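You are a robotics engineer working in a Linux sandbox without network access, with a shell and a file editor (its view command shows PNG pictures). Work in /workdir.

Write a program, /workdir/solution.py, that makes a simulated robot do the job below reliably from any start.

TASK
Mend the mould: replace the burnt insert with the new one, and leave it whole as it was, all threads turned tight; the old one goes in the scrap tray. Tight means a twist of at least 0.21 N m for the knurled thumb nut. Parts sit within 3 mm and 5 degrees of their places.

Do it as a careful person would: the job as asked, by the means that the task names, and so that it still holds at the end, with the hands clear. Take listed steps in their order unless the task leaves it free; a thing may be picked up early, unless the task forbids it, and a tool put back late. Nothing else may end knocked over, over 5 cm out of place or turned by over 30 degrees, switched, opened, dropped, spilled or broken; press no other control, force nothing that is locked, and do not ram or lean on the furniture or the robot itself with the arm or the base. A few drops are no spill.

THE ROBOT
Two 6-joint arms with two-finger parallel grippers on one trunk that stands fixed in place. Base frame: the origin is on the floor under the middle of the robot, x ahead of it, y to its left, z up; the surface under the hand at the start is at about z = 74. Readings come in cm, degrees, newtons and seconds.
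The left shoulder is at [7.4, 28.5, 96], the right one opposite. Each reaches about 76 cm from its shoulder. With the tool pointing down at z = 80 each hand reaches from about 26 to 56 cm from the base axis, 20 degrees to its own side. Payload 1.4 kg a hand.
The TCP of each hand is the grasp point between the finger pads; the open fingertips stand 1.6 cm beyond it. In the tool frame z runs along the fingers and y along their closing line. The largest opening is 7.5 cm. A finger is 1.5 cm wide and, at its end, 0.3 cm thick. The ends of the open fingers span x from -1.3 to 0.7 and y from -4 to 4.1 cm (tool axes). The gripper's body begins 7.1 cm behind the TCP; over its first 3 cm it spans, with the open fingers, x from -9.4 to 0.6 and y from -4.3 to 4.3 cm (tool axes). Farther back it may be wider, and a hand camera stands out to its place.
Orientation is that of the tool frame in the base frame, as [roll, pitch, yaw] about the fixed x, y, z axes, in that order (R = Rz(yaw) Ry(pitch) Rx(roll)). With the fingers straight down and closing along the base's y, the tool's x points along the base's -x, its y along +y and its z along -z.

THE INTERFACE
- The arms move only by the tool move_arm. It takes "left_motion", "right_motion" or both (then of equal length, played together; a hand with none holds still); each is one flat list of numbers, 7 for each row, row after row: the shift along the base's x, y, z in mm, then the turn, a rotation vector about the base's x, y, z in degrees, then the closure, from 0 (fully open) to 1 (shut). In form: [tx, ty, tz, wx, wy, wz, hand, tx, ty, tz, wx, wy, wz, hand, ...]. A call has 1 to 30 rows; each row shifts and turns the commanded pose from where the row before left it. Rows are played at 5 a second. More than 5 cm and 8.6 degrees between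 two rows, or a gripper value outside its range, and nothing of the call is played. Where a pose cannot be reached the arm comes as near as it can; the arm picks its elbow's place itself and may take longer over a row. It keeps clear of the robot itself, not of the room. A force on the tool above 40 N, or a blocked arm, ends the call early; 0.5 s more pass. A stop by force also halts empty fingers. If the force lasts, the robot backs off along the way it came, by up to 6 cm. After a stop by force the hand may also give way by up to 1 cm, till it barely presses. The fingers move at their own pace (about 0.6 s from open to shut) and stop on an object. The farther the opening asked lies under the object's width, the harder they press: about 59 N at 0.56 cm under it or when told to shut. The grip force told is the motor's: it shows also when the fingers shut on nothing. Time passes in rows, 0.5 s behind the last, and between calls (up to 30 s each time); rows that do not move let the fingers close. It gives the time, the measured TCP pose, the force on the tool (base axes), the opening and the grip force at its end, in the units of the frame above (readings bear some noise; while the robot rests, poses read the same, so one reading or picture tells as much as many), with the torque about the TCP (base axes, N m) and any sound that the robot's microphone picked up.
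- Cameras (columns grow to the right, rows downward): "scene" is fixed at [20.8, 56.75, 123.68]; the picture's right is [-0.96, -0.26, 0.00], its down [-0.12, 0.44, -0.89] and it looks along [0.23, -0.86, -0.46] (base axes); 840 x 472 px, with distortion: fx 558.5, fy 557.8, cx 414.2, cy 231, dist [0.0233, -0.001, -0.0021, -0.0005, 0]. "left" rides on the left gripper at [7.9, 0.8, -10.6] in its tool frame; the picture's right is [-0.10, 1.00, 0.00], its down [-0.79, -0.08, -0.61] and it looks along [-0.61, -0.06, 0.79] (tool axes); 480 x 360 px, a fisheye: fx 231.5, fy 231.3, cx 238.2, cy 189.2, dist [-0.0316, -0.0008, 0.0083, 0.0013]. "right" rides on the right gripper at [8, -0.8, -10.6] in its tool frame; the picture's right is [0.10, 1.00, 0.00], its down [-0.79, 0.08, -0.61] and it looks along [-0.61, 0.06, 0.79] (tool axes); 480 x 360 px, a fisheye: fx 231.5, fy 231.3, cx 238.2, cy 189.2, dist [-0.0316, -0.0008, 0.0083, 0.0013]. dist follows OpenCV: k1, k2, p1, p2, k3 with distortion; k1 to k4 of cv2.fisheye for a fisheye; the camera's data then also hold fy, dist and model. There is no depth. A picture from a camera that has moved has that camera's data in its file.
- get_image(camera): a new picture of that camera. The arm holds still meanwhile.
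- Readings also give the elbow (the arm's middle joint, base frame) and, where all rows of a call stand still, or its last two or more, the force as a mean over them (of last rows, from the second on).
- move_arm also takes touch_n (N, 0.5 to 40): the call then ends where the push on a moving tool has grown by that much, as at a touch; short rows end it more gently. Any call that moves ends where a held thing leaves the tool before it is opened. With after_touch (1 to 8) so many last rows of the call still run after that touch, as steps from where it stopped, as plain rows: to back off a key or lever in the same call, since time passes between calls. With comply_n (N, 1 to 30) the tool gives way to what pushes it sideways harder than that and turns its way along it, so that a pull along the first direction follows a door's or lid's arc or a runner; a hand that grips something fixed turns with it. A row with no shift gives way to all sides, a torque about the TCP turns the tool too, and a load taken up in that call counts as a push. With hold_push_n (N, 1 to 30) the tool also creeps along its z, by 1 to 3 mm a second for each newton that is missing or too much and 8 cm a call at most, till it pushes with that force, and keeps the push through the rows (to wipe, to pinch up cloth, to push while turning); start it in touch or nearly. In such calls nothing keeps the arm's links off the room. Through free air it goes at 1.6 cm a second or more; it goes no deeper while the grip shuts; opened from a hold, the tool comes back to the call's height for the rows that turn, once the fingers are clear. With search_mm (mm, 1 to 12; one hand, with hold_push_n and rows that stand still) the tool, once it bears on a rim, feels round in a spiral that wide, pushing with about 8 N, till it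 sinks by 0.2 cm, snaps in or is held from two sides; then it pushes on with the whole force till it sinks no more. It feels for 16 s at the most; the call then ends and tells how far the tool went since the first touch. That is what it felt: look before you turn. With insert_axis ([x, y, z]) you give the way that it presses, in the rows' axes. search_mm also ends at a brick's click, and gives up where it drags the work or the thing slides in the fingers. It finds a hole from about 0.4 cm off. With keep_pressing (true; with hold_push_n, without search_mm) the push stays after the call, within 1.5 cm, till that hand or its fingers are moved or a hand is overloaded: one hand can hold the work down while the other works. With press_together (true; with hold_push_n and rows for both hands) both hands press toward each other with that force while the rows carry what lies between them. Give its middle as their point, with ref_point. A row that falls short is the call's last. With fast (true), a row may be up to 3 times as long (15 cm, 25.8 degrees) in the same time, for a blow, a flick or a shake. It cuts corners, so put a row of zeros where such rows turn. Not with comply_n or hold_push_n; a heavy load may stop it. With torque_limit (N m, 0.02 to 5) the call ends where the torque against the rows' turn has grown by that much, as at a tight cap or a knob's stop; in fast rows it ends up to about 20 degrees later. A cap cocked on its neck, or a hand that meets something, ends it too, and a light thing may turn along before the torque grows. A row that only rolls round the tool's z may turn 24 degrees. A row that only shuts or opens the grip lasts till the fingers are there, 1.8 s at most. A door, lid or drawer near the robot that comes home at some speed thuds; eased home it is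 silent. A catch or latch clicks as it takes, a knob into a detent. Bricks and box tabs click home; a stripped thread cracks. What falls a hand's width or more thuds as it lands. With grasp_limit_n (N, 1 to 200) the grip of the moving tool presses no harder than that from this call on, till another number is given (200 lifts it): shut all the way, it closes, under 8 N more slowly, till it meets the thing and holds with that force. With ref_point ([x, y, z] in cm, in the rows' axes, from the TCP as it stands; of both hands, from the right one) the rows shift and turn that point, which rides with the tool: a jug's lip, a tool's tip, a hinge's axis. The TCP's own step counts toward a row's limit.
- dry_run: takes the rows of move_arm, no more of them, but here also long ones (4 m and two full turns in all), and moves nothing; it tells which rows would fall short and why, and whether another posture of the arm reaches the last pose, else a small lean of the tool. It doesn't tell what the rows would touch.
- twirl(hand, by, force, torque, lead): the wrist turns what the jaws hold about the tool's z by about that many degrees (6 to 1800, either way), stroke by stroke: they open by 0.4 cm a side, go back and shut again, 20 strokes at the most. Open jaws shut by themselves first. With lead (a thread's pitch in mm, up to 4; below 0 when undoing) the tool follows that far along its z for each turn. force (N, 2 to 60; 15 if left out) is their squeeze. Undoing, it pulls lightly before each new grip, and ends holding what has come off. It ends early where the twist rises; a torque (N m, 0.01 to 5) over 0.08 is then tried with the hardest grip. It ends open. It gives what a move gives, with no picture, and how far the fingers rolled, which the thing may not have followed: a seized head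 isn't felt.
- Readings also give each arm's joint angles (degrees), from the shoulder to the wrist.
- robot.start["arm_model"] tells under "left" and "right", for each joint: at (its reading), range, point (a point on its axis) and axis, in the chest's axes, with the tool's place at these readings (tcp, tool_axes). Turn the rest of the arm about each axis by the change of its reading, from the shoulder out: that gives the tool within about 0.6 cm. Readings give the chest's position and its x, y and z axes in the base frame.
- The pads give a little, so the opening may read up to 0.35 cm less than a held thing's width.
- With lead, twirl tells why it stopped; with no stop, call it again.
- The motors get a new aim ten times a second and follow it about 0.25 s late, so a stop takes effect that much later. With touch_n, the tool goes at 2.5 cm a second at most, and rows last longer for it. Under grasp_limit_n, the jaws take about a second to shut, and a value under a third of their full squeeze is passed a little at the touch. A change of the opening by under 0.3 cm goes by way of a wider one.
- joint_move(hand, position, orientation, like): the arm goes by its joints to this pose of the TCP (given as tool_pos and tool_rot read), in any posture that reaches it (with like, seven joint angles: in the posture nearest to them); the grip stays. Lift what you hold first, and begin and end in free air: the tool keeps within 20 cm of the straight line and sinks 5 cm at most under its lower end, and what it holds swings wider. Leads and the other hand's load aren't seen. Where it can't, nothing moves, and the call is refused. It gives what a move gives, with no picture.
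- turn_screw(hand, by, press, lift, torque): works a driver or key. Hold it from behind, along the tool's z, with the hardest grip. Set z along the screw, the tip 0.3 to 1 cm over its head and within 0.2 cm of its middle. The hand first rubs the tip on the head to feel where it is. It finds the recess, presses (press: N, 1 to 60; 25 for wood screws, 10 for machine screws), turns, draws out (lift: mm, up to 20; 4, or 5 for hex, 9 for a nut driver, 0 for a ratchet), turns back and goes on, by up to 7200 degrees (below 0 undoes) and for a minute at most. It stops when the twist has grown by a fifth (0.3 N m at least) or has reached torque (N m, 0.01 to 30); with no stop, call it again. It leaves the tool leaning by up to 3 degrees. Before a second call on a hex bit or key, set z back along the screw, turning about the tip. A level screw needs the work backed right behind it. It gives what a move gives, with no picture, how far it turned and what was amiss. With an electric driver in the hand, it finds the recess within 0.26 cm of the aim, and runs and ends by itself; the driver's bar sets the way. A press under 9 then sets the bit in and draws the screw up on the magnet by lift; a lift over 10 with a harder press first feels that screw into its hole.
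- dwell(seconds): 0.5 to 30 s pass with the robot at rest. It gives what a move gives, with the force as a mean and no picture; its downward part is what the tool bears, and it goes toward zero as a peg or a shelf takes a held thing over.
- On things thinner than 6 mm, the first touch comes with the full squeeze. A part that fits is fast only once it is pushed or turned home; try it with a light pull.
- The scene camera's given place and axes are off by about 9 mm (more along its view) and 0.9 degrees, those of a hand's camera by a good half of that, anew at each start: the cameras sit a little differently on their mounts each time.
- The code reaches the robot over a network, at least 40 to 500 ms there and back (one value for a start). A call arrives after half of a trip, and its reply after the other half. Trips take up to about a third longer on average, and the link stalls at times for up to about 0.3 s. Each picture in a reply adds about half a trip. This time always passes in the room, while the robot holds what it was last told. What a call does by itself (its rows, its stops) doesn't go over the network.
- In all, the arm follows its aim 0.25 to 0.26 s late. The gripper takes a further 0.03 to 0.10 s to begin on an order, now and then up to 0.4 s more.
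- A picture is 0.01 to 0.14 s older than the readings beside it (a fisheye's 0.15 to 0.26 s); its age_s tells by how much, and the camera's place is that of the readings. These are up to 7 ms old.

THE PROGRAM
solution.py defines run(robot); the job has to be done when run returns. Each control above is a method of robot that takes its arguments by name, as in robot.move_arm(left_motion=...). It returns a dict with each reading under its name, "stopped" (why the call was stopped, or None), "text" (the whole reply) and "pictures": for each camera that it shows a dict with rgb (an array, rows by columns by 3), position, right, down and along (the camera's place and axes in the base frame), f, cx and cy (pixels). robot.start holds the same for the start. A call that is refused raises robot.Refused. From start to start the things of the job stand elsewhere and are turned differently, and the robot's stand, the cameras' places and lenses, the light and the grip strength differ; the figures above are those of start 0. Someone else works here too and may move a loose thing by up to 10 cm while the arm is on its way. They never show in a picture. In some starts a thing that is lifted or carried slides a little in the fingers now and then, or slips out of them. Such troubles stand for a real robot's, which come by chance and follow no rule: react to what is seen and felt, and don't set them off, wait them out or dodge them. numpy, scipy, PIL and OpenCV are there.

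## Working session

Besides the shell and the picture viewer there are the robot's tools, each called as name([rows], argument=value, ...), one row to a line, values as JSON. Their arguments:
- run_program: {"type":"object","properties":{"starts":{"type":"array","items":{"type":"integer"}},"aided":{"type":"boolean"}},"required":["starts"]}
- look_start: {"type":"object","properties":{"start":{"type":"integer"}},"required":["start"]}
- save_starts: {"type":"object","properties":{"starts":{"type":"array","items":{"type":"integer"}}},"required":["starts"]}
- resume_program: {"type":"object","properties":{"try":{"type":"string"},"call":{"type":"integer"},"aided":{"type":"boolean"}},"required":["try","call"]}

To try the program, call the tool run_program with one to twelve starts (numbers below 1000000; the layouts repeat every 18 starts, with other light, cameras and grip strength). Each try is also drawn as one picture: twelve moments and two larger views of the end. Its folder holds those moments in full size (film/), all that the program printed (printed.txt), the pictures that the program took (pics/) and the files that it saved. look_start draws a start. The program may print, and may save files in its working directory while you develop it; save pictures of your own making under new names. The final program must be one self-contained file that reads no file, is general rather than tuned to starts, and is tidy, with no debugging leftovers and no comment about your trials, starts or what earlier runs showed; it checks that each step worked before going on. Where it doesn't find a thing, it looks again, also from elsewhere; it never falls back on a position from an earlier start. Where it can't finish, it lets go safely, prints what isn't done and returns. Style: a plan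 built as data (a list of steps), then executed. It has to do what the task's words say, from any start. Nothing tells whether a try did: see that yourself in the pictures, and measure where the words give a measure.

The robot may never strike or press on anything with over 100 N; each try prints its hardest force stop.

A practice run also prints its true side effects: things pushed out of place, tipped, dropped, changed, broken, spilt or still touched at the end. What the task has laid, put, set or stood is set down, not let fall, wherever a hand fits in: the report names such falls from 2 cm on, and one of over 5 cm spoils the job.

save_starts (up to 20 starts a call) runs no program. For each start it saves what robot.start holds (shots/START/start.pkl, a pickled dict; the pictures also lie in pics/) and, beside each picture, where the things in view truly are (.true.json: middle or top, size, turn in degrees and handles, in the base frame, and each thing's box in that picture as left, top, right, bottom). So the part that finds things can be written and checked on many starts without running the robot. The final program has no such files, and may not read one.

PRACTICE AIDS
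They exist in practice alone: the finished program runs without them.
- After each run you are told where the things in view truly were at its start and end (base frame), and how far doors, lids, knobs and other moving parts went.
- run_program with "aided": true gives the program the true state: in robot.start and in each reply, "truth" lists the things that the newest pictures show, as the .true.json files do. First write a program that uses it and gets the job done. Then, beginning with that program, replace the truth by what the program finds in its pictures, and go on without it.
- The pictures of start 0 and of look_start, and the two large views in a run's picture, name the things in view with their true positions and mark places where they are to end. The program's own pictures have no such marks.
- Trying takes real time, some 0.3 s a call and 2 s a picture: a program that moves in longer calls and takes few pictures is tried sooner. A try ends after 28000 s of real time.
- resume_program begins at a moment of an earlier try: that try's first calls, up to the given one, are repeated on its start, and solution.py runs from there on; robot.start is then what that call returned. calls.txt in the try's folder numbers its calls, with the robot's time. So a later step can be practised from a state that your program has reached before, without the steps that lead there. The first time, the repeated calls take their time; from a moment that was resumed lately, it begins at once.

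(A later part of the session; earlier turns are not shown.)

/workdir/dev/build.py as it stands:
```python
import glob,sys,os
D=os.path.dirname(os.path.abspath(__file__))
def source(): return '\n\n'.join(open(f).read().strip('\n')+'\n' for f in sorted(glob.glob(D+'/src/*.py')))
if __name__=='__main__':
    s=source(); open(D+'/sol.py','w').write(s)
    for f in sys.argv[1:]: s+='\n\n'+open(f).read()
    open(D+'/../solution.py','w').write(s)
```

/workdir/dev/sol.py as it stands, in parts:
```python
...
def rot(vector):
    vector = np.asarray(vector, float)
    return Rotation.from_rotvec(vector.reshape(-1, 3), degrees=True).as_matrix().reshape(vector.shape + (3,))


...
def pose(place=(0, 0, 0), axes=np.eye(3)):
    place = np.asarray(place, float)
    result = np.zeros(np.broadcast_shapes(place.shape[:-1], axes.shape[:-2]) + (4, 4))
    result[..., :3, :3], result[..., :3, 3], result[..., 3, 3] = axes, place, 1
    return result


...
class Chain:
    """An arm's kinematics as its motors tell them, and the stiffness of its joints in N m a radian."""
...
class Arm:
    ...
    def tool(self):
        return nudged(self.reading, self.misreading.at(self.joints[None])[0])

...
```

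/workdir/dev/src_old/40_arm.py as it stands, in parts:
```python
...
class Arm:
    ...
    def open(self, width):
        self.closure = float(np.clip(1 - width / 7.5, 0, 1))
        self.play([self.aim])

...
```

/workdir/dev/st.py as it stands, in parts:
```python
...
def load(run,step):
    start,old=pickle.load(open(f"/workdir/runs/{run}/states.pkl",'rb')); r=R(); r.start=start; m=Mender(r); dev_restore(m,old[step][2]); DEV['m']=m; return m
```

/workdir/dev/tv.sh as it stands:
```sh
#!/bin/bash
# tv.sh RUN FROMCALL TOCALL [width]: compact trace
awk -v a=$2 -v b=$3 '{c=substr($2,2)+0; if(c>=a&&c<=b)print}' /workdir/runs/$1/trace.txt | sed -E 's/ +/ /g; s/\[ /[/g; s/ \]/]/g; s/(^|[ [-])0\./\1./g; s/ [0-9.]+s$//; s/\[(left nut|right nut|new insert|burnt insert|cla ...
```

```bash
cd /workdir/dev; grep -n "INJECT" ../runs/025_start334/trace.txt; tail -75 ../runs/025_start334/trace.txt | cut -c1-200; grep -a "tighten ->" ../runs/025_start332/trace.txt | cut -c1-200;  tail -8 ../runs/025_start332/trace.txt | cut -c1-200
```

```text
121: 389.1 c168   INJECT left nut [47.11  1.7  80.33] yaw 89 tilt -0
 368.3 c159 clasp -> w 2.78 51.8N [left nut true [52.5, -4.2, 80.8] yaw 107.0 tilt 0 est-true [0.   0.   0.02] lean 0.0]
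 371.0 c160 play -> lag [ 0.06 -0.05  0.4  -0.02 -0.13  0.64] yaw 88 z 81.95 F [-3.1 -0.3 -2. ] T -0.06 w 2.78
 375.6 c162 lift -> False [left nut true [52.5, -4.2, 80.9] yaw -128.0 tilt 0 est-true [ 0.    0.   -0.04] lean 0.0]
 380.8 c164 clasp -> w 2.82 43.1N [left nut true [52.5, -4.2, 80.9] yaw -127.0 tilt 0 est-true [ 0.    0.   -0.04] lean 0.0]
 383.5 c165 play -> lag [ 0.14  0.06 -0.02  0.38 -0.24  0.08] yaw 89 z 82.41 F [-4.4 -1.2 -0.4] T -0.04 w 2.78
 386.7 c167 look r [52.42 -5.12 84.22] yaw 89 tilt 30 0.82/175 [ 0.11 -0.11  0.09 -0.06  0.15  0.07] hold True  [-0.06 -0.   -0.06 -0.54 -0.15  0.31] [left nut true [52.4, -4.5, 83.2] yaw -2.0 tilt 1 
 386.7 c167 lift -> True [left nut true [52.4, -4.5, 83.2] yaw -2.0 tilt 1 est-true [ 0.07  0.25 -0.15] lean 1.0]
 386.7 c167 set_down left nut [36. 16. 74.] yaw 90 tilt -0
 389.1 c168   INJECT left nut [47.11  1.7  80.33] yaw 89 tilt -0
 392.9 c170   TROUBLE the left nut slipped out of the fingers
 392.9 c170 recover 
 402.1 c175 look r [43.86 -0.71 87.42] yaw 38 tilt 13 0.94/279 [ 0.04 -0.06 -0.07  0.12  0.04 -0.08] 0.1s
 402.1 c175 locate -> left nut  True 0.76  < T0.58 L0.83> [left nut true [39.8, -7.5, 75.5] yaw 86.0 tilt 90 est-true [ 0.18 -0.09 -0.41] lean 95.1]
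 405.1 c177 look r [40.56 -8.45 89.06] yaw 83 tilt 12 0.96/259 [-0.08  0.05  0.03 -0.07 -0.01  0.1 ] 0.1s
 405.1 c177 locate -> left nut  True 0.92  < A0.95 L0.95> [left nut true [39.8, -7.5, 75.5] yaw 86.0 tilt 90 est-true [-0.07  0.27 -0.71] lean 88.4]
 405.1 c177 TROUBLE no hand can take the left nut from where it lies
 405.1 c177 recover 
 408.8 c179 look r [37.08 -9.52 86.86] yaw 34 tilt 12 0.94/288 [-0.01 -0.02 -0.04  0.08  0.03 -0.12] 0.1s
 408.8 c179 locate -> left nut  True 0.78  < T0.79 L0.82> [left nut true [39.8, -7.5, 75.5] yaw 86.0 tilt 90 est-true [-0.2   0.06 -0.44] lean 0.1]
 412.1 c181 look r [39.28 -8.62 89.22] yaw 84 tilt 12 0.96/259 [ 0.04 -0.07  0.02 -0.06 -0.06 -0.08] 0.1s
 412.1 c181 locate -> left nut  True 0.91  < T0.62 T0.62 L0.95> [left nut true [39.8, -7.5, 75.5] yaw 86.0 tilt 90 est-true [-0.01  0.03 -0.17] lean 89.4]
 412.1 c181 righting -> left nut left cost 25.2 from [38.6  -7.49 75.8 ] yaw -4 tilt 47 to [35.99 16.07 76.35] yaw 96 tilt -32 lean 89>10
 412.1 c181 approach left nut
 422.5 c185   look l [38.39 -7.02 79.12] yaw -4 tilt 47 0.80/220 [-0.05  0.43  0.05  0.53  0.82  0.04] 0.1s
 422.5 c185 Traceback (most recent call last):
  File "solution.py", line 2162, in run
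    if not carry_out(m,PLAN[i]): print('FAILED at',PLAN[i].aim); carry_out(m,PLAN[-1]); break
           ~~~~~~~~~^^^^^^^^^^^
  File "solution.py", line 2031, in carry_out
    step.action(mender, *step.arguments)
    ~~~~~~~~~~~^^^^^^^^^^^^^^^^^^^^^^^^^
  File "solution.py", line 1933, in unscrew
    self.stand_up(nut)
    ~~~~~~~~~~~~~^^^^^
  File "solution.py", line 1596, in stand_up
    self.take(thing, leg)
    ~~~~~~~~~^^^^^^^^^^^^
  File "solution.py", line 1571, in take
    self.approach(arm, thing, leg.grip)
    ~~~~~~~~~~~~~^^^^^^^^^^^^^^^^^^^^^^
  File "solution.py", line 2076, in g
    try: r=f(self,*a,**k)
           ~^^^^^^^^^^^^^
  File "solution.py", line 1515, in approach
    self.check_place(view, thing, planned)
    ~~~~~~~~~~~~~~~~^^^^^^^^^^^^^^^^^^^^^^
  File "solution.py", line 1528, in check_place
    if not self.scene.locate(view, thing):
           ~~~~~~~~~~~~~~~~~^^^^^^^^^^^^^
  File "solution.py", line 2076, in g
    try: r=f(self,*a,**k)
           ~^^^^^^^^^^^^^
  File "solution.py", line 1246, in locate
    for guesses in self.guesses(view, thing, taken, thorough):
                   ~~~~~~~~~~~~^^^^^^^^^^^^^^^^^^^^^^^^^^^^^^
  File "solution.py", line 1203, in guesses
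    yield [(self.likely_poses(view, thing, self.placings(view, shape, patch, shape.falls), reach, 8),
            ~~~~~~~~~~~~~~~~~^^^^^^^^^^^^^^^^^^^^^^^^^^^^^^^^^^^^^^^^^^^^^^^^^^^^^^^^^^^^^^^^^^^^^^^
  File "solution.py", line 1149, in likely_poses
    for support, start in best_poses(view, edges[::1 + len(edges) // 70], poses, 1.5, 1):
                          ~~~~~~~~~~^^^^^^^^^^^^^^^^^^^^^^^^^^^^^^^^^^^^^^^^^^^^^^^^^^^^
  File "solution.py", line 351, in best_poses
    support, chosen = view.support(placed, blur, signed), []
                      ~~~~~~~~~~~~^^^^^^^^^^^^^^^^^^^^^^
  File "solution.py", line 268, in support
    dx, dy = (self.lookup(image, at) for image in self.slope(blur))
    ^^^^^^
  File "solution.py", line 268, in <genexpr>
    dx, dy = (self.lookup(image, at) for image in self.slope(blur))
              ~~~~~~~~~~~^^^^^^^^^^^
  File "solution.py", line 241, in lookup
    return image[whole[..., 1], whole[..., 0]]
           ~~~~~^^^^^^^^^^^^^^^^^^^^^^^^^^^^^^
IndexError: index -9223372036854775808 is out of bounds for axis 0 with size 360

1173.7 c469 tighten -> True [left nut true [47.5, 0.8, 80.1] yaw -82.0 tilt 0 est-true [ 0.   -0.    0.78] lean 0.0]
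1390.9 c550 tighten -> True [right nut true [47.5, -24.8, 80.1] yaw -11.0 tilt 0 est-true [-0.    0.    0.78] lean 0.0]
1393.5 c553 look r [ 48.18 -24.77  85.12] yaw 108 tilt 10 0.78/333 [ 0.08 -0.1   0.01 -0.1   0.   -0.02] 0.2s
1398.1 c555 look r [ 47.68 -24.14  85.07] yaw 8 tilt 10 0.84/500 [-0.01  0.12 -0.01 -0.06  0.01  0.1 ] 0.2s
1402.7 c557 look r [ 48.03 -23.8   85.39] yaw -92 tilt 10 0.63/181 [-0.08  0.16  0.04  0.07  0.37  0.02] 2.4s
1402.7 c557 measure_rise -> -0.07  P0.95 [right nut true [47.5, -24.8, 80.1] yaw -11.0 tilt 0 est-true [-0.    0.    0.78] lean 0.0]
1402.7 c557 measure_rise -> -0.01  P0.95 [right nut true [47.5, -24.8, 80.1] yaw -11.0 tilt 0 est-true [-0.    0.    0.78] lean 0.0]
1402.7 c557 measure_rise -> -0.1  P0.92 [right nut true [47.5, -24.8, 80.1] yaw -11.0 tilt 0 est-true [-0.    0.    0.78] lean 0.0]
1402.7 c557 STEP 9 take the hands away
1402.7 c557 recover 
```

```bash
cd /workdir/dev; cat src/10_geometry.py src/20_vision.py
```

```text
"""Mend the strap mould: change its burnt insert for the spare and close it up again.

The cameras on the hands find the parts by their colours and outlines. The mould, which is fixed,
serves as the reference that corrects the arms' readings. Units are cm, degrees and N m.
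"""
import itertools
from collections import namedtuple

import cv2
import numpy as np
from scipy.spatial.transform import Rotation

# ---------------------------------------------------------------- geometry
# A pose is a 4 x 4 matrix, a step is a shift and a rotation vector. Most helpers take stacks.

RAD = np.pi / 180


def rot(vector):
    vector = np.asarray(vector, float)
    return Rotation.from_rotvec(vector.reshape(-1, 3), degrees=True).as_matrix().reshape(vector.shape + (3,))


def rotvec(matrix):
    return Rotation.from_matrix(matrix.reshape(-1, 3, 3)).as_rotvec(degrees=True).reshape(matrix.shape[:-1])


def flipped(matrix):
    return np.swapaxes(matrix, -1, -2)


def pose(place=(0, 0, 0), axes=np.eye(3)):
    place = np.asarray(place, float)
    result = np.zeros(np.broadcast_shapes(place.shape[:-1], axes.shape[:-2]) + (4, 4))
    result[..., :3, :3], result[..., :3, 3], result[..., 3, 3] = axes, place, 1
    return result


def shift(x=0.0, y=0.0, z=0.0):
    return pose(np.stack(np.broadcast_arrays(x, y, z), -1))


def turn(axis, degrees):
    return pose(axes=rot(np.multiply.outer(degrees, np.eye(3)[axis])))


def spin(degrees):
    return turn(2, degrees)


def inverse(frame):
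    axes = flipped(frame[..., :3, :3])
    return pose(-(axes @ frame[..., :3, 3:])[..., 0], axes)


def apply(frame, points):
    moved_points = np.atleast_2d(points) @ flipped(frame[..., :3, :3]) + frame[..., None, :3, 3]
    return moved_points if np.ndim(points) > 1 else moved_points[..., 0, :]


def nudged(frame, step):
    """The frame shifted by step[:3] and turned about its own origin by step[3:], in outer axes."""
    step = np.asarray(step, float)
    return pose(frame[..., :3, 3] + step[..., :3], rot(step[..., 3:]) @ frame[..., :3, :3])


def gap(frame, goal):
    """The step that takes frame to goal."""
    return np.concatenate([goal[..., :3, 3] - frame[..., :3, 3],
                           rotvec(goal[..., :3, :3] @ flipped(frame[..., :3, :3]))], -1)


def heading(frame):
    """The direction of a frame, by its y axis."""
    return np.degrees(np.arctan2(-frame[..., 0, 1], frame[..., 1, 1]))


def lean(frame):
    return np.degrees(np.arccos(np.clip(frame[..., 2, 2], -1, 1)))


def direction(points):
    """The direction in which points stretch farthest, from 0 to 180 degrees."""
    x, y = np.linalg.eigh(np.cov(points[:, :2].T))[1][:, 1]
    return np.degrees(np.arctan2(y, x)) % 180


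def wrap(degrees):
    return (degrees + 180) % 360 - 180


def norm(vector):
    return np.linalg.norm(vector, axis=-1)


def grid(*axes):
    return np.array(list(itertools.product(*axes)), float)


def span(half, step):
    count = int(round(half / step))
    return np.arange(-count, count + 1) * step


def combined(first, second):
    """Every pose of the first stack times every pose of the second."""
    return (np.reshape(first, (-1, 1, 4, 4)) @ np.reshape(second, (1, -1, 4, 4))).reshape(-1, 4, 4)


def hand_down(yaw=0.0, tilt=0.0):
    """Tool pose with the fingers down, the camera behind them as seen along yaw, and the
    wrist leaning towards the camera by tilt."""
    return spin(yaw) @ turn(1, -np.asarray(tilt, float)) @ np.diag([-1.0, 1.0, -1.0, 1.0])
# ---------------------------------------------------------------- pictures and edge fitting


def line(start, end, count, margin=0.1):
    """Edge samples, one row each: a point and the edge's direction."""
    start, end = np.array(start, float), np.array(end, float)
    share = np.linspace(margin, 1 - margin, count)[:, None] if count > 1 else 0.5
    points = np.atleast_2d(start + (end - start) * share)
    return np.c_[points, np.tile((end - start) / norm(end - start), (count, 1))]


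def circle(centre, radius, count):
    angle = np.arange(count) * 2 * np.pi / count
    cos, sin, zero = np.cos(angle), np.sin(angle), np.zeros(count)
    return np.c_[np.c_[cos, sin, zero] * radius + centre, -sin, cos, zero]


def rectangle(x0, x1, y0, y1, z, along_x, along_y):
    corners = [(x0, y0, z), (x1, y0, z), (x1, y1, z), (x0, y1, z)]
    counts = (along_x, along_y) * 2
    return np.vstack([line(corners[i], corners[(i + 1) % 4], counts[i]) for i in range(4)])


def moved(frame, edges):
    return np.concatenate([apply(frame, edges[:, :3]), edges[:, 3:6] @ flipped(frame[..., :3, :3])], -1)


def behind(points, eye, boxes):
    """Which points are hidden from the eye by boxes (x0, x1, y0, y1, z0, z1)."""
    boxes = np.array(boxes, float)
    way = eye - points
    way = np.where(np.abs(way) < 1e-9, 1e-9, way)[:, None]
    low = (boxes[None, :, 0::2] + 0.03 - points[:, None]) / way
    high = (boxes[None, :, 1::2] - 0.03 - points[:, None]) / way
    enter, leave = np.minimum(low, high).max(2), np.maximum(low, high).min(2)
    return ((enter < leave) & (leave > 0) & (enter < 1)).any(1)


def widened(mask, margin):
    """A mask grown by margin pixels, or shrunk if that is below 0."""
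    disc = cv2.getStructuringElement(cv2.MORPH_ELLIPSE, (2 * abs(margin) + 1,) * 2)
    return (cv2.dilate if margin > 0 else cv2.erode)(mask.astype(np.uint8), disc) > 0


def tones(rgb):
    """How warm, how cold and how light each pixel is."""
    red, green, blue = np.moveaxis(np.log(cv2.GaussianBlur(rgb, (0, 0), 0.8) + 4), -1, 0)
    return np.dstack([red - green, blue - green, green])


def colour_masks(rgb, table_tone):
    """Which pixels show which material, judged against the tone of the table top in that camera."""
    warm, cold, light = np.moveaxis(tones(rgb) - table_tone, -1, 0)
    table = (np.abs(warm) < 0.07) & (np.abs(cold) < 0.08) & (light > -0.8)
    light -= np.median(light[table]) if table.sum() > 2000 else 0
    masks = {"table": table, "red": warm > 0.55, "blue": (cold > 0.45) & (warm < -0.25),
             "brass": (cold < -0.12) & (warm < 0.3)}
    plain = ~np.any(list(masks.values()), 0)
    return {**masks, "steel": plain & (light > -1.0) & (cold > 0.05), "soot": plain & (light < -0.45)}


class View:
    """One picture with its lens, its place in the world and the pixels that show the room."""

    def __init__(self, picture):
        self.rgb = np.asarray(picture["rgb"]).astype(np.float32)
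        u, _, vt = np.linalg.svd(np.c_[picture["right"], picture["down"], picture["along"]])
        self.eye = pose(picture["position"], u @ vt)
        self.focal = np.array([picture["f"], picture.get("fy", picture["f"])], float)
        self.centre = np.array([picture["cx"], picture["cy"]], float)
        self.lens = np.r_[picture.get("dist", []), np.zeros(5)][:5]
        self.fisheye = picture.get("model") == "fisheye"
        height, width = self.rgb.shape[:2]
        self.free = np.zeros((height, width), bool)
        self.free[3:-3, 3:-3] = True
        if self.fisheye:
            rows, columns = np.mgrid[:height, :width]
            radius = np.hypot(columns - self.centre[0], rows - self.centre[1])
            self.free &= radius < np.percentile(radius[self.rgb.max(2) > 20], 99.9) - 6
        self.slopes, self.colours = {}, {}
        self.sure = self.hold_seen = False

    def project(self, points):
        """Pixels of points given in the camera's axes."""
        x, y, z = np.moveaxis(points, -1, 0)
        k = self.lens
        if self.fisheye:
            radius = np.hypot(x, y) + 1e-9
            angle = np.arctan2(radius, z)
            a2 = np.minimum(angle * angle, 2.0)
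            scale = angle * (1 + a2 * (k[0] + a2 * (k[1] + a2 * (k[2] + a2 * k[3])))) / radius
            flat = x * scale, y * scale
        else:
            x, y = x / np.maximum(z, 1e-3), y / np.maximum(z, 1e-3)
            r2 = np.minimum(x * x + y * y, 2.0)
            scale = 1 + r2 * (k[0] + r2 * (k[1] + r2 * k[4]))
            flat = (x * scale + 2 * k[2] * x * y + k[3] * (r2 + 2 * x * x),
                    y * scale + k[2] * (r2 + 2 * y * y) + 2 * k[3] * x * y)
        return np.stack(flat, -1) * self.focal + self.centre

    def pixels(self, points):
        return self.project(apply(inverse(self.eye), points))

    def on_level(self, at, z):
        """The points at height z that pixels show."""
        rays = np.c_[(at - self.centre) / self.focal, np.ones(len(at))]
        if self.fisheye:
            angle = norm(rays[:, :2]) + 1e-9
            angle_seen = angle.copy()
            for _ in range(5):
                angle = angle_seen / np.polyval([*self.lens[3::-1], 1], np.minimum(angle ** 2, 2.0))
            rays = np.c_[rays[:, :2] * (np.sin(angle) / angle_seen)[:, None], np.cos(angle)]
        rays = rays @ self.eye[:3, :3].T
        return self.eye[:3, 3] + rays * ((z - self.eye[2, 3]) / np.minimum(rays[:, 2], -0.05))[:, None]

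    def trace(self, edges):
        """Pixels and unit normals of edge samples given in the world."""
        at = self.pixels(edges[..., :3])
        along = self.pixels(edges[..., :3] + 0.01 * edges[..., 3:6]) - at
        along /= np.linalg.norm(along, axis=-1, keepdims=True) + 1e-12
        return at, np.stack([along[..., 1], -along[..., 0]], -1)

    def lookup(self, image, at):
        limit = np.array(image.shape[1::-1]) - 1
        whole = np.clip(np.round(at), 0, limit).astype(int)
        return image[whole[..., 1], whole[..., 0]]

    def shows(self, at):
        return self.lookup(self.free, at)

    def tone_at(self, points):
        at = self.pixels(points)
        return np.median(self.lookup(tones(self.rgb), at)[self.shows(at)], 0)

    def cover(self, pieces, margin=0):
        """The pixels of convex pieces, each given by world points."""
        mask = np.zeros(self.free.shape, np.uint8)
        for piece in pieces:
            cv2.fillConvexPoly(mask, cv2.convexHull(np.round(self.pixels(piece)).clip(-2000, 2000).astype(np.int32)), 1)
        return widened(mask, margin)

    def slope(self, blur):
        if blur not in self.slopes:
            soft = cv2.GaussianBlur(np.sqrt(self.rgb + 16) * 20, (0, 0), blur)
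            self.slopes[blur] = [cv2.Sobel(soft, -1, *order) * blur / 8 for order in ((1, 0), (0, 1))]
        return self.slopes[blur]

    def support(self, edges, blur, signed=False):
        """How well whole sets of edge samples (sets x samples x 6) lie on edges of the picture."""
        scores = []
        for part in np.array_split(edges, 1 + edges[..., 0].size // 200000):
            at, normal = self.trace(part)
            dx, dy = (self.lookup(image, at) for image in self.slope(blur))
            across = dx * normal[..., :1] + dy * normal[..., 1:]
            if signed:
                value = np.tanh(across.mean(-1) / 25)
            else:
                along = dx * normal[..., 1:] - dy * normal[..., :1]
                excess = np.linalg.norm(across, axis=-1) - np.linalg.norm(along, axis=-1)
                value = np.tanh(np.maximum(excess, 0) / 20)
            seen = self.shows(at)
            scores.append((value * seen).sum(-1) / (seen.sum(-1) + 0.15 * seen.shape[-1]))
        return np.concatenate(scores)

    def nearest_edges(self, at, normal, reach, signed=False):
        """Distance along each normal to the picture's edge there, and that edge's strength."""
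        steps = np.arange(-reach - 1, reach + 1.01, 0.5)
        along = np.c_[-normal[:, 1], normal[:, 0]]
        profile = 0
        for side in (-1, 0, 1):
            spots = (at[:, None] + steps[None, :, None] * normal[:, None] + side * along[:, None])
            profile = profile + cv2.remap(self.rgb, spots.astype(np.float32), None, cv2.INTER_CUBIC) / 3
        change = profile[:, 2:] - profile[:, :-2]
        change = change.mean(2) * 1.7 if signed else np.linalg.norm(change, axis=2)
        inner = change[:, 1:-1]
        peaks = (inner >= change[:, 2:]) & (inner > change[:, :-2]) & (inner > 0)
        merit = np.sqrt(np.abs(inner)) * peaks * np.exp(-(steps[2:-2] / reach) ** 2)
        best, rows = merit.argmax(1) + 1, np.arange(len(at))
        before, peak, after = (change[rows, best + k] for k in (-1, 0, 1))
        offset = steps[1:-1][best] + 0.25 * (before - after) / np.minimum(before - 2 * peak + after, -1e-6)
        return offset, peak * (merit.max(1) > 0)


class Fit:
    """A pose found in pictures: share is the part of the visible edge samples that agree with it."""

    def __init__(self, frame, share=0.0, count=0, spread=None):
        self.pose, self.share, self.count = frame, share, count
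        self.spread = np.eye(6) * 1e4 if spread is None else spread
        self.merit = count * (2 - 1 / share) if share else -np.inf


def fit_edges(sights, start, prior, sigma, reaches=(4, 3, 2, 1.5), signed=False):
    """Pose of a body that lays its edges on those of the pictures.

    sights lists (view, function of the body's pose that gives the visible edge samples in
    body axes); prior and sigma say where the pose is expected and how surely.
    """
    frame, stiff = start, np.diag(1 / np.array(sigma, float) ** 2)
    for reach in reaches:
        matches, visible = [], 0
        for view, edges_of in sights:
            edges = edges_of(frame)
            at, normal = view.trace(moved(frame, edges))
            seen = view.shows(at)
            if seen.any():
                offset, strength = view.nearest_edges(at[seen], normal[seen], reach, signed)
                found = strength > 6
                goal = at[seen] + offset[:, None] * normal[seen]
                matches.append((view, edges[seen][found, :3], goal[found], normal[seen][found]))
                visible += seen.sum()
        if sum(len(match[1]) for match in matches) < 8:
            return Fit(start)

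        def misses(trial):
            return np.concatenate([((view.pixels(apply(trial, points)) - goal) * normal).sum(1)
                                   for view, points, goal, normal in matches])

        for _ in range(3):
            miss = misses(frame)
            slopes = np.array([(misses(trial) - miss) / 1e-3 for trial in nudged(frame, np.eye(6) * 1e-3)]).T
            weight = 1 / (1 + (miss / (0.3 * reach)) ** 2) / 0.6 ** 2
            information = slopes.T @ (slopes * weight[:, None]) + stiff
            pull = stiff @ gap(frame, prior) - slopes.T @ (miss * weight)
            frame = nudged(frame, np.linalg.solve(information, pull))
    count = int((np.abs(misses(frame)) < 0.8).sum())
    return Fit(frame, count / visible, count, np.linalg.inv(information))


def best_poses(view, edges, poses, blur, keep, signed=False):
    """The few poses under which the edge samples get most support, unlike one another,
    each with that support."""
    if not len(edges):
        return []
    placed = moved(poses, edges)
    support, chosen = view.support(placed, blur, signed), []
    for index in np.argsort(-support)[:60 * keep]:
        at = view.pixels(placed[index, :, :3])
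        if all(norm(at - other).mean() > 2.5 * blur for other, _ in chosen):
            chosen.append((at, index))
        if len(chosen) == keep:
            break
    return [(support[index], poses[index]) for _, index in chosen]
```

```bash
cd /workdir/dev; for s in 324 327 328 333; do echo == $s; grep -a -E "INJECT|TROUBLE|righting|route|STEP [345]" ../runs/025_start$s/trace.txt | sed -E 's/ +/ /g' | cut -c1-170; done; grep -a -h "snug" ../runs/025_*/trace.txt | awk '{print $5}' | sort | uniq -c
```

```text
== 324
 367.1 c147 INJECT left nut [41.62 -1.38 80.27] yaw 133 tilt -0
 371.0 c149 TROUBLE the left nut slipped out of the fingers
 381.6 c154 STEP 3 lift off the clamp bar
 381.6 c154 righting -> clamp bar right cost 3.9 from [ 47.46 -17.09 82.04] yaw 90 tilt 8 to [ 32. -20.27 77.77] yaw 90 tilt 8 lean 0>0
 419.7 c174 STEP 4 put the burnt insert in the scrap tray
 419.7 c174 route -> burnt insert direct True right cost 1.4 from [ 43.47 -16.86 80.01] yaw 0 tilt 8 to [40.5 6.95 78.31] yaw 153 tilt 8 lean 0>0
 439.4 c184 INJECT burnt insert [ 44.05 -17.01 79.39] yaw 0 tilt 0
 443.1 c186 TROUBLE the burnt insert slipped out of the fingers
 459.6 c193 righting -> burnt insert right cost 19.7 from [ 45.43 -16.67 80.72] yaw 1 tilt -10 to [52.54 5.97 77.39] yaw 1 tilt 50 lean 70>10
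 506.6 c208 TROUBLE the fingers met something on the way down to the burnt insert
 521.2 c214 righting -> burnt insert right cost 23.3 from [ 45.46 -16.58 80.58] yaw 1 tilt -10 to [52.54 5.97 77.39] yaw 1 tilt 50 lean 70>10
 564.7 c229 TROUBLE the burnt insert lies otherwise than it was seen before
 583.2 c235 righting -> burnt insert right cost 29.1 from [ 45.45 -16.6 80.61] yaw 1 tilt -10 to [52.54 5.97 77.39] yaw 1 tilt 50 lean 70>10
 640.7 c256 route -> burnt insert direct True left cost 4.6 from [53.16 6.08 77.83] yaw 2 tilt 20 to [39.31 8.58 78.19] yaw -72 tilt 20 lean 0>0
 682.2 c275 STEP 5 fit the new insert
 682.2 c275 route -> new insert direct False right cost 13.1 from [ 39.94 -39.93 78.01] yaw -55 tilt 8 to [ 40. -39.98 78.01] yaw 90 tilt 8 lean 0>0
 728.3 c287 INJECT new insert [ 40.11 -40.08 77.16] yaw -105 tilt 0
 732.1 c289 TROUBLE the new insert slipped out of the fingers
 742.3 c294 route -> new insert direct True right cost 0.2 from [ 40.26 -39.07 77.96] yaw -104 tilt 8 to [ 43.47 -16.86 80.01] yaw 0 tilt 8 lean 0>0
 797.4 c320 route -> clamp bar direct True right cost 0.1 from [ 31.87 -19.74 77.76] yaw -89 tilt 8 to [ 47.45 -16.56 82.04] yaw -90 tilt 8 lean 0>0
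 827.1 c333 INJECT clamp bar [ 47.28 -16.71 80.84] yaw 1 tilt -0
 831.0 c335 TROUBLE the clamp bar slipped out of the fingers
 858.2 c347 route -> left nut direct True right cost 2.4 from [45.14 1.11 76.26] yaw -65 tilt 10 to [47.54 -4.24 82.1 ] yaw 132 tilt 10 lean 0>0
1053.1 c415 TROUBLE the right arm stopped in row 9 (right hand): the held thing left the tool; the commanded pose is now the measured one
1141.5 c453 route -> right nut direct True right cost 0.7 from [ 47.8 -37.8 76.25] yaw 4 tilt 10 to [ 47.62 -29.91 82.1 ] yaw 101 tilt 10 lean 0>0
== 327
 395.6 c176 STEP 3 lift off the clamp bar
 395.6 c176 righting -> clamp bar right cost 5.8 from [ 52.63 -17.14 82.06] yaw -90 tilt 2 to [ 38. -17.82 77.79] yaw -90 tilt 2 lean 0>0
 416.9 c185 INJECT clamp bar [ 52.35 -17.43 81.45] yaw 0 tilt -0
 421.0 c187 TROUBLE the clamp bar slipped out of the fingers
 431.5 c192 righting -> clamp bar right cost 4.8 from [ 52.01 -18.4 83.64] yaw 92 tilt 11 to [ 38.01 -18.27 77.77] yaw 92 tilt 8 lean 5>0
 471.7 c210 STEP 4 put the burnt insert in the scrap tray
 471.7 c210 route -> burnt insert direct False right cost 19.5 from [ 48.64 -17.32 80.01] yaw -0 tilt 8 to [39.12 4. 78.01] yaw -0 tilt 8 lean 0>0
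 506.4 c218 INJECT burnt insert [ 49.22 -17.37 79.14] yaw -0 tilt 0
 510.2 c220 TROUBLE the burnt insert slipped out of the fingers
 524.2 c227 righting -> burnt insert right cost 20.7 from [ 49.09 -17.04 80.03] yaw 1 tilt 9 to [ 28.53 -22.43 78.18] yaw -39 tilt -40 lean 69>20
 570.8 c246 righting -> burnt insert right cost 17.3 from [ 32.24 -25.22 76.89] yaw -40 tilt 48 to [ 29.23 -25.36 77.18] yaw -40 tilt -42 lean 179>90
 616.6 c264 righting -> burnt insert right cost 1.3 from [ 28.56 -24.62 77.56] yaw -41 tilt 6 to [ 28.86 -23.98 77.48] yaw -61 tilt 6 lean 90>90
 649.6 c280 righting -> burnt insert right cost 16.3 from [ 28.28 -23.16 76.75] yaw -61 tilt 48 to [ 30.08 -26.54 77.33] yaw -81 tilt -42 lean 90>0
 680.0 c295 TROUBLE the burnt insert does not stay upright
 682.6 c296 route -> burnt insert direct False right cost 18.8 from [ 30.08 -25.25 78.01] yaw -82 tilt 8 to [39.12 4. 78.01] yaw -0 tilt 8 lean 0>0
 732.8 c311 route -> burnt insert direct True left cost 7.2 from [38.42 3.95 77.65] yaw -0 tilt 32 to [59.12 10.6 77.94] yaw 5 tilt 32 lean 0>0
 778.8 c333 STEP 5 fit the new insert
 778.8 c333 route -> new insert direct True right cost 5.0 from [ 44.88 -38.84 77.85] yaw 43 tilt 20 to [ 48.23 -17.32 79.88] yaw -0 tilt 20 lean 0>0
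 810.1 c348 INJECT new insert [ 49.26 -17.18 78.74] yaw -0 tilt 1
 813.8 c350 TROUBLE the new insert slipped out of the fingers
 821.9 c355 route -> clamp bar direct True right cost 2.4 from [ 37.97 -17.26 77.73] yaw -88 tilt 2 to [ 52.63 -17.14 82.06] yaw -90 tilt 2 lean 0>0
 850.1 c368 INJECT clamp bar [ 52.44 -17.19 80.79] yaw 0 tilt 0
 854.1 c370 TROUBLE the right arm let go for practice
 874.1 c381 route -> clamp bar direct True right cost 2.2 from [ 38.11 -18.35 77.74] yaw -90 tilt 2 to [ 52.63 -17.14 82.06] yaw -90 tilt 2 lean 0>0
 938.4 c415 route -> left nut direct True right cost 9.9 from [47.66 3.87 76.38] yaw -5 tilt 30 to [52.63 -5.08 81.95] yaw 89 tilt 30 lean 0>0
 967.4 c428 INJECT left nut [52.66 -4.49 80.5 ] yaw 89 tilt 0
 971.1 c430 TROUBLE the right arm let go for practice
 996.3 c445 route -> left nut direct True right cost 10.1 from [47.54 4.19 76.33] yaw -3 tilt 30 to [52.63 -5.08 81.95] yaw 89 tilt 30 lean 0>0
1231.3 c546 route -> right nut direct True right cost 0.7 from [ 53.66 -39.99 76.3 ] yaw 4 tilt 10 to [ 52.66 -30.42 82.1 ] yaw 100 tilt 10 lean 0>0
== 328
 389.2 c153 STEP 3 lift off the clamp bar
 389.2 c153 righting -> clamp bar right cost 7.6 from [47.25 -6.78 82.04] yaw 92 tilt 8 to [34.01 -6.27 77.77] yaw 92 tilt 8 lean 0>0
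 412.9 c162 INJECT clamp bar [47.33 -6.34 81.3 ] yaw 3 tilt -0
 416.7 c164 TROUBLE the clamp bar slipped out of the fingers
 426.3 c169 righting -> clamp bar right cost 12.7 from [47.29 -6.92 81.97] yaw 93 tilt 20 to [34.02 -6.43 77.7 ] yaw 93 tilt 20 lean 1>0
 476.2 c192 STEP 4 put the burnt insert in the scrap tray
 476.2 c192 route -> burnt insert direct True left cost 4.8 from [42.85 -6.7 79.88] yaw 2 tilt 20 to [47.14 23.52 78.15] yaw 69 tilt 20 lean 0>0
 509.6 c205 INJECT burnt insert [37.46 -6.82 79.42] yaw 2 tilt 1
 513.7 c207 TROUBLE the burnt insert slipped out of the fingers
 527.9 c214 TROUBLE no hand can take the burnt insert from where it lies
 538.4 c218 route -> burnt insert direct True left cost 0.1 from [36.36 -6.85 78.03] yaw 3 tilt 8 to [47.6 24.72 78.28] yaw -111 tilt 8 lean 0>0
 545.4 c221 TROUBLE the burnt insert lies otherwise than it was seen before
 554.3 c225 route -> burnt insert direct True left cost 3.9 from [36.31 -7.18 78.04] yaw 9 tilt 8 to [47.6 24.72 78.28] yaw -111 tilt 8 lean 0>0
 561.7 c228 TROUBLE the burnt insert lies otherwise than it was seen before
 576.1 c234 righting -> burnt insert right cost 7.3 from [36.22 -6.84 78.03] yaw 3 tilt -0 to [ 35.23 -28.04 77.63] yaw 3 tilt 6 lean 7>0
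 620.4 c250 route -> burnt insert direct True right cost 20.4 from [ 34.08 -28.1 77.26] yaw 3 tilt 44 to [45.26 21.51 77.66] yaw 54 tilt 44 lean 0>0
 661.5 c267 STEP 5 fit the new insert
 661.5 c267 route -> new insert direct False left cost 14.3 from [ 27.68 -12.05 77.92] yaw -145 tilt 14 to [26. -9.81 77.95] yaw -90 tilt 14 lean 0>0
 704.0 c278 INJECT new insert [ 26.7 -11.77 76.86] yaw 45 tilt 1
 708.0 c280 TROUBLE the new insert slipped out of the fingers
 717.5 c285 route -> new insert direct False left cost 14.2 from [ 27.12 -11.58 77.9 ] yaw -135 tilt 14 to [26. -9.81 77.95] yaw -90 tilt 14 lean 0>0
 767.5 c301 route -> new insert direct True right cost 0.0 from [ 26.07 -10.48 78.02] yaw 90 tilt 8 to [43.26 -6.68 80.01] yaw 2 tilt 8 lean 0>0
 823.2 c327 route -> clamp bar direct True right cost 5.1 from [34.37 -6.09 77.68] yaw 93 tilt 20 to [47.26 -6.94 81.97] yaw 92 tilt 20 lean 0>0
 893.1 c359 route -> left nut direct True left cost 0.7 from [37.73 14.09 76.28] yaw -4 tilt 10 to [46.62 5.99 82.1 ] yaw 75 tilt 10 lean 0>0
1111.0 c439 route -> right nut direct True right cost 0.7 from [ 47.61 -28.15 76.29] yaw 0 tilt 10 to [ 47.91 -19.57 82.1 ] yaw 114 tilt 10 lean 0>0
1137.9 c450 INJECT right nut [ 47.97 -23.57 80.54] yaw 59 tilt 0
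1141.5 c452 TROUBLE the right nut slipped out of the fingers
1167.5 c464 route -> right nut direct True right cost 2.1 from [ 47.95 -23.33 76.26] yaw -78 tilt 10 to [ 47.91 -19.57 82.1 ] yaw 114 tilt 10 lean 0>0
== 333
 338.3 c150 STEP 3 lift off the clamp bar
 338.3 c150 righting -> clamp bar right cost 4.0 from [ 47.84 -16.81 82.04] yaw 93 tilt 8 to [ 32.01 -14.27 77.77] yaw 93 tilt 8 lean 0>0
 356.6 c160 INJECT clamp bar [ 41.9 -15.68 81.48] yaw 3 tilt 1
 359.9 c162 TROUBLE the clamp bar slipped out of the fingers
 368.6 c167 righting -> clamp bar right cost 26.3 from [ 35.12 -16.2 77.73] yaw 95 tilt 1 to [ 29.63 -16.3 76.59] yaw -105 tilt 0 lean 108>35
 404.2 c181 TROUBLE something is in the way under the clamp bar
 425.9 c192 STEP 4 put the burnt insert in the scrap tray
 425.9 c192 route -> burnt insert direct False right cost 15.6 from [ 43.85 -16.76 80.01] yaw 3 tilt 8 to [33.23 9.56 78.01] yaw 30 tilt 8 lean 0>0
 460.4 c200 INJECT burnt insert [ 44.61 -16.68 77.34] yaw 3 tilt 0
 464.4 c202 TROUBLE the right arm let go for practice
 479.4 c210 route -> burnt insert direct False right cost 18.5 from [ 43.37 -16.8 79.84] yaw 3 tilt 21 to [33.12 -2.65 77.88] yaw 150 tilt 20 lean 1>0
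 531.1 c227 route -> burnt insert direct True left cost 0.2 from [32.02 -1.96 78.14] yaw -30 tilt 8 to [48.99 15.78 78.27] yaw -121 tilt 8 lean 1>0
 579.8 c250 STEP 5 fit the new insert
 579.8 c250 route -> new insert direct False right cost 15.9 from [ 30.57 -36.48 77.99] yaw -56 tilt 8 to [ 34. -25.98 78.01] yaw 90 tilt 8 lean 0>0
 619.0 c264 INJECT new insert [ 33.98 -26. 75.68] yaw -90 tilt -0
 622.4 c266 TROUBLE the new insert slipped out of the fingers
 630.1 c271 route -> new insert direct True right cost 5.0 from [ 33.95 -24.68 77.83] yaw -90 tilt 20 to [ 43.44 -16.78 79.88] yaw 3 tilt 20 lean 0>0
 706.3 c305 route -> clamp bar direct True right cost 0.0 from [ 37.75 -45.85 77.69] yaw 1 tilt 8 to [ 47.84 -16.81 82.04] yaw 93 tilt 8 lean 0>0
 769.7 c340 route -> left nut direct True right cost 1.2 from [37.66 4.09 76.42] yaw -0 tilt 10 to [47.32 -3.98 82.1 ] yaw 133 tilt 10 lean 0>0
 960.6 c419 route -> right nut direct True right cost 0.7 from [ 47.7 -37.84 76.18] yaw -0 tilt 10 to [ 48.59 -29.61 82.1 ] yaw 101 tilt 10 lean 0>0
      1 False
     22 True
```

```bash
cd /workdir/dev; ./tv.sh 025_start324 405 425 190; echo; ./tv.sh 025_start333 167 192 190
```

```text
c405 play -> lag [.15 -.19 -.04 -.25 -.11 -.55] yaw -67 z 81.52 F [-5.3 -2.5 -.4] T .03 w 2.79
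c407 clasp -> w 2.79 34.0N [T [47.5, -4.2, 80.3] yaw -90.0 tilt 0 est-true [. . .58] lean .0]
c408 play -> lag [.07 -.09 -.22 -.17 .24 -.49] yaw -67 z 81.63 F [-2.2 -.6 .5] T .07 w 2.78
c410 clasp -> w 2.84 34.9N [T [47.5, -4.2, 80.2] yaw 70.0 tilt 0 est-true [. . .68] lean .0]
c411 play -> lag [-.07 -.03 -.3 -.26 .2 -1.59] yaw -66 z 81.64 F [-1. -.5 1.3] T .13 w 2.84
c413 clasp -> w 2.8 34.8N [T [47.5, -4.2, 80.1] yaw -128.0 tilt 0 est-true [. . .78] lean .0]
c414 !! ['stopped in row 9 (right hand): the held thing left the tool; the commanded pose is now the measured one']
c415 TROUBLE the right arm stopped in row 9 (right hand): the held thing left the tool; the commanded pose is now the measured one
c415 recover 
c417 swing_for -> right tilt 10 -68..132
c420 look r [47.21 -3.81 85.47] yaw -68 tilt 10 .66/268 [.02 -.13 -.04 .01 .04 -.09]
c422 look r [47.14 -4.32 85.46] yaw 32 tilt 10 .66/255 [-.02 -.05 .01 -.01 -.07 -.1]
c424 look r [47.71 -4.24 85.42] yaw 132 tilt 10 None [. . . . . .]
c424 measure_rise -> .03 P0.96 [T [47.5, -4.2, 80.1] yaw -142.0 tilt 0 est-true [. . .78] lean .0]
c424 measure_rise -> -.12 P0.91 [T [47.5, -4.2, 80.1] yaw -142.0 tilt 0 est-true [. . .78] lean .0]
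c424 measure_rise -> -.02 P0.86 [T [47.5, -4.2, 80.1] yaw -142.0 tilt 0 est-true [. . .78] lean .0]
c424 approach left nut

c167 look r [38.58 -16.85 89.48] yaw 22 tilt 11 .93/417 [-.07 -.02 -.04 .01 -.08 .12]
c167 locate -> clamp bar True .92 < T0.33 L0.98 L0.41> [T [35.6, -15.7, 75.2] yaw -89.0 tilt 108 est-true [.04 -.07 -.15] lean 108.0]
c167 righting -> clamp bar right cost 26.3 from [35.12 -16.2 77.73] yaw 95 tilt 1 to [29.63 -16.3 76.59] yaw -105 tilt 0 lean 108>35
c167 approach clamp bar
c170 look r [36.37 -15.99 80.94] yaw 95 tilt 1 .96/270 [.33 -.02 -.05 .31 -.63 -.14]
c170 locate -> clamp bar True .78 < A0.96 T0.48 L0.88> [T [35.6, -15.7, 75.2] yaw -89.0 tilt 108 est-true [-.13 -.09 .06] lean 111.3]
c171 settle -> miss [.06 -.01 .01 .09 -.07 -.16] lead [.03 -.01 . .04 -.04 -.08]
c172 look r [36. -16.01 80.95] yaw 95 tilt 0 .96/256 [-.03 .09 -.07 -.01 -.06 .23]
c172 locate -> clamp bar True .78 < A0.97 T0.50 L0.89> [T [35.6, -15.7, 75.2] yaw -89.0 tilt 108 est-true [-.14 -.09 .05] lean 112.3]
c173 approach -> miss [.01 -.1 -.08 -.14 .03 -.18]
c174 clasp -> w .75 54.7N [T [35.6, -15.7, 75.2] yaw -89.0 tilt 110 est-true [-.14 -.09 .05] lean 112.3]
c176 look r [35.25 -16.13 80.52] yaw 94 tilt -1 .98/252 [.02 -. -.04 .07 .01 -.07] hold True [-.01 .04 .08 .39 -.21 .18] [T [35.5, -15.7, 77.6] yaw -89.0 tilt 111 est-true [-.05 -.08 -.04] l
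c176 lift -> True [T [35.5, -15.7, 77.6] yaw -89.0 tilt 111 est-true [-.05 -.08 -.04] lean 111.7]
c176 set_down clamp bar [28. -16. 74.95] yaw 165 tilt 35
c179 look r [29.92 -16.3 80.3] yaw -104 tilt -1 None [. . . . . .] hold True [.03 -.02 -.08 -1.03 .08 -.27] [T [26.9, -15.1, 79.7] yaw 73.0 tilt 37 est-true [-.12 .12 .38] lean 37.0]
c180 !! ['the right forearm leant on something, up to 11 N']
c181 !! ['the right forearm leant on something, up to 20 N']
c181 lower -> [0] 2.84 off [.18 . 2.84 -.16 .44 .36] F [-2.8 . 1.6]
c181 TROUBLE something is in the way under the clamp bar
c181 recover 
c182 !! ['the right forearm leant on something, up to 20 N']
c183 !! ['the right forearm leant on something, up to 20 N']
c183 set_down clamp bar [38. -46. 75.13] yaw -90 tilt 43
c184 !! ['the right forearm leant on something, up to 19 N']
c185 look r [37.8 -44.36 80.43] yaw 0 tilt -0 None [. . . . . .] hold True [. .02 .03 -.05 .2 .04] [T [36.1, -47.0, 79.8] yaw 178.0 tilt 43 est-true [-.18 -.17 .05] lean 43.3]
c187 lower -> [0] .01 off [-.2 . .01 .16 .87 .23] F [-1.4 .6 -1.2]
c189 look r [37.17 -42.04 79.04] yaw 2 tilt -2 None [. . . . . .]
c189 locate -> clamp bar True .78 < N0.90 L0.90> [T [36.0, -45.8, 76.0] yaw 178.0 tilt 0 est-true [-.12 .04 -.] lean .7]
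c192 look r [34.36 -44.14 86.87] yaw -26 tilt 12 .93/252 [.09 .06 -.08 .04 -.07 -.15]
c192 locate -> clamp bar True .93 < T0.93 T0.93 L0.93> [T [36.0, -45.8, 76.0] yaw 178.0 tilt 0 est-true [.1 .08 -.08] lean .0]
c192 STEP 4 put the burnt insert in the scrap tray
c192 route -> burnt insert direct False right cost 15.6 from [43.85 -16.76 80.01] yaw 3 tilt 8 to [33.23 9.56 78.01] yaw 30 tilt 8 lean 0>0
c192 approach burnt insert
```

```bash
cd /workdir/dev; ./tv.sh 025_start324 193 237 190
```

```text
c193 look r [43.57 -17.95 89.31] yaw 69 tilt 12 .87/373 [-.01 -.1 .13 -.14 .07 -.16]
c193 locate -> burnt insert True .93 < A0.96 W0.93 T0.60 L0.71> [T [45.4, -17.0, 78.8] yaw -90.0 tilt 68 est-true [.08 .21 -.16] lean 70.1]
c193 righting -> burnt insert right cost 19.7 from [45.43 -16.67 80.72] yaw 1 tilt -10 to [52.54 5.97 77.39] yaw 1 tilt 50 lean 70>10
c193 approach burnt insert
c196 look r [45.62 -16.72 84.11] yaw 2 tilt -10 .92/357 [.25 -.01 -.08 -.15 -.13 .07]
c196 locate -> burnt insert True .82 < A0.85 P0.65 W0.86 T0.25 T0.19 A0.31 L0.22> [T [45.4, -17.0, 78.8] yaw -90.0 tilt 68 est-true [-.23 -.07 .59] lean 73.1]
c198 settle -> miss [.04 -.05 .01 -.01 .04 -.04] lead [. -.03 -.04 .03 .28 -.2]
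c199 look r [45.22 -16.94 84.58] yaw 1 tilt -13 .90/338 [.04 -.02 -.06 -.04 .01 -.07]
c199 locate -> burnt insert True .82 < A0.85 W0.88 T0.27 A0.29 L0.28> [T [45.4, -17.0, 78.8] yaw -90.0 tilt 68 est-true [-.24 -.28 .97] lean 72.8]
c202 settle -> miss [.13 .02 -.01 -.46 1.44 .1] lead [.26 .1 .16 -.43 1. -.05]
c203 look r [45.09 -16.96 85.08] yaw -2 tilt -11 .91/337 [.01 .05 .04 .06 -.11 .05]
c203 locate -> burnt insert True .83 < A0.86 W0.90> [T [45.4, -17.0, 78.8] yaw -90.0 tilt 68 est-true [-.1 -.17 .35] lean 74.3]
c206 settle -> miss [.05 .05 -.12 -.21 2.91 .06] lead [.56 .27 .34 -.92 1. .13]
c207 look r [45.32 -16.89 84.5] yaw -2 tilt -11 .92/348 [-.03 .03 -.03 -.01 .06 .07]
c207 locate -> burnt insert True .81 < A0.84 W0.87 A0.29> [T [45.4, -17.0, 78.8] yaw -90.0 tilt 68 est-true [.06 -.2 .21] lean 71.6]
c208 TROUBLE the fingers met something on the way down to the burnt insert
c208 recover 
c212 look r [39.8 -18.52 86.71] yaw 19 tilt 11 .86/298 [. -.09 .01 .01 -.05 -.05]
c212 locate -> burnt insert True .79 < W0.89 T0.66 T0.16 T0.25 T0.21 T0.22 L0.73 A0.31 L0.22 L0.28 L0.20 L0.25> [T [45.4, -17.0, 78.8] yaw -90.0 tilt 68 est-true [.37 .17 -.19] lean 67.6]
c214 look r [43.56 -17.76 89.16] yaw 69 tilt 12 .90/377 [.01 -.04 .04 -.04 .08 -.05]
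c214 locate -> burnt insert True .90 < A0.93 W0.95 T0.58 L0.68> [T [45.4, -17.0, 78.8] yaw -90.0 tilt 68 est-true [.12 .32 -.3] lean 70.2]
c214 righting -> burnt insert right cost 23.3 from [45.46 -16.58 80.58] yaw 1 tilt -10 to [52.54 5.97 77.39] yaw 1 tilt 50 lean 70>10
c214 approach burnt insert
c217 look r [45.54 -16.65 84.06] yaw 2 tilt -10 .92/353 [.03 .15 .05 -.04 -.07 .16]
c217 locate -> burnt insert True .82 < A0.85 P0.65 W0.82 T0.20 A0.31 L0.21> [T [45.4, -17.0, 78.8] yaw -90.0 tilt 68 est-true [-.15 -.25 .28] lean 73.8]
c220 settle -> miss [.25 .22 .19 -.34 2.09 .42] lead [.46 .25 .29 -.77 1. .09]
c221 look r [45.06 -17.04 84.17] yaw -3 tilt -11 .91/335 [-.03 .09 .02 .13 . -.02]
c221 locate -> burnt insert True .90 < A0.93 W0.91> [T [45.4, -17.0, 78.8] yaw -90.0 tilt 68 est-true [-.09 .1 .36] lean 71.6]
c224 settle -> miss [-.18 -.09 -.06 .12 -.27 -.07] lead [.02 .05 .06 -.09 .27 -.08]
c225 look r [45.51 -16.93 84.47] yaw 0 tilt -12 .92/349 [.02 -.16 -.03 -.1 .03 -.11]
c225 locate -> burnt insert True .82 < A0.85 P0.65 W0.88 T0.27 A0.27 L0.26> [T [45.4, -17.0, 78.8] yaw -90.0 tilt 68 est-true [-.09 -.09 .95] lean 68.7]
c226 settle -> miss [-.04 .07 -.16 .22 -.19 .01] lead [. .08 -.02 .01 .17 -.08]
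c227 look r [45.29 -17.02 85.16] yaw 1 tilt -9 .91/347 [.05 .06 -.03 .02 -.04 .06]
c227 locate -> burnt insert True .78 < A0.81 P0.67 W0.82 A0.30> [T [45.4, -17.0, 78.8] yaw -90.0 tilt 68 est-true [-.23 .16 .58] lean 72.0]
c228 settle -> miss [.06 -.06 .01 .15 . -.14] lead [.03 .05 -.02 .09 .17 -.14]
c229 look r [45.13 -16.85 84.66] yaw 5 tilt -12 .89/331 [-.01 .01 .02 . -.01 .03]
c229 locate -> burnt insert True .83 < A0.86 P0.66 W0.86 T0.69 T0.26 T0.16 L0.79 A0.32 L0.21> [T [45.4, -17.0, 78.8] yaw -90.0 tilt 68 est-true [-.59 .26 1.06] lean 80.5]
c229 TROUBLE the burnt insert lies otherwise than it was seen before
c229 recover 
c233 look r [39.19 -18.17 86.89] yaw 19 tilt 12 .85/303 [. -.07 .01 .08 .02 -.15]
c233 locate -> burnt insert True .75 < W0.86 T0.62 T0.23 T0.16 T0.21 T0.22 T0.22 L0.73 A0.36 L0.26 L0.17 L0.25 L0.21 L0.25> [T [45.4, -17.0, 78.8] yaw -90.0 tilt 68 est-true [.14 .11 -.22] l
c235 look r [43.32 -17.78 89.18] yaw 69 tilt 12 .88/371 [-.02 .04 .04 -.06 -.02 .04]
c235 locate -> burnt insert True .90 < A0.93 W0.94 T0.61 L0.69> [T [45.4, -17.0, 78.8] yaw -90.0 tilt 68 est-true [.12 .28 -.26] lean 69.7]
c235 righting -> burnt insert right cost 29.1 from [45.45 -16.6 80.61] yaw 1 tilt -10 to [52.54 5.97 77.39] yaw 1 tilt 50 lean 70>10
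c235 approach burnt insert
```

```bash
cd /workdir/dev; grep -a -h "!!" ../runs/0{15,21,22,24,25}_*/trace.txt | sed -E 's/^.*!! //; s/[0-9]+(\.[0-9]+)?/N/g' | sort | uniq -c | sort -rn | cut -c1-230 | head -20; grep -a -c "leant" ../runs/0{15,21,22,24,25}_*/trace.txt | grep -v ":0"
cat > /tmp/a.py <<'EOF'
import build,pickle; exec(build.source())
np.set_printoptions(precision=1,suppress=True,linewidth=200)
import glob
for run in sorted(glob.glob('/workdir/runs/02[1-5]_*')):
    try: st,log=pickle.load(open(run+'/log.pkl','rb'))
    except Exception: continue
    for i,(c,k,o) in enumerate(log):
        if 'leant' in o['text'] or (run.endswith('333') and 176<i<187 and c=='move_arm'):
            side='left' if 'left_motion' in k else 'right'
            ch=Chain(st,side); q=np.array(o[side+'_joint angles'])[ch.used]
            turns = rot(ch.axes * (q - ch.zero)[..., None]); links = pose(ch.points - (turns @ ch.points[..., None])[..., 0], turns)
            fr=np.stack(list(itertools.accumulate(links, np.matmul))); P=(fr[:,:3,:3]@ch.points[...,None])[...,0]+fr[:,:3,3]
            print(run[-12:],i+1,side,q,'elbow',P[2],'w',P[3],P[4],'tcp',np.array(o[side+'_tool_pos']),[l for l in o['text'].split('\n') if 'leant' in l])
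print(ch.points,ch.tool[:3,3],ch.low,ch.high)
EOF
PYTHONPATH=. python3 /tmp/a.py | cut -c1-250 | head -50
```

```text
     18 ["left hand out of reach, approached as far as the arm can: row N (row N: the arm would meet the robot's body; short by N cm and N degrees)"]
     15 ['right hand out of reach, approached as far as the arm can: row N (row N: the arm would meet the other arm; short by N cm and N degrees)']
      8 ['stopped in row N (right hand): the held thing left the tool; the commanded pose is now the measured one']
      5 ['the right forearm leant on something, up to N N']
      4 ['stopped in row N (left hand): the held thing left the tool; the commanded pose is now the measured one']
      1 ['stopped in row N (right hand): the arm was blocked; the commanded pose is now the measured one']
../runs/025_start333/trace.txt:5Traceback (most recent call last):
  File "/tmp/a.py", line 1, in <module>
    import build,pickle; exec(build.source())
                         ~~~~^^^^^^^^^^^^^^^^
  File "<string>", line 9, in <module>
ModuleNotFoundError: No module named 'cv2'
```

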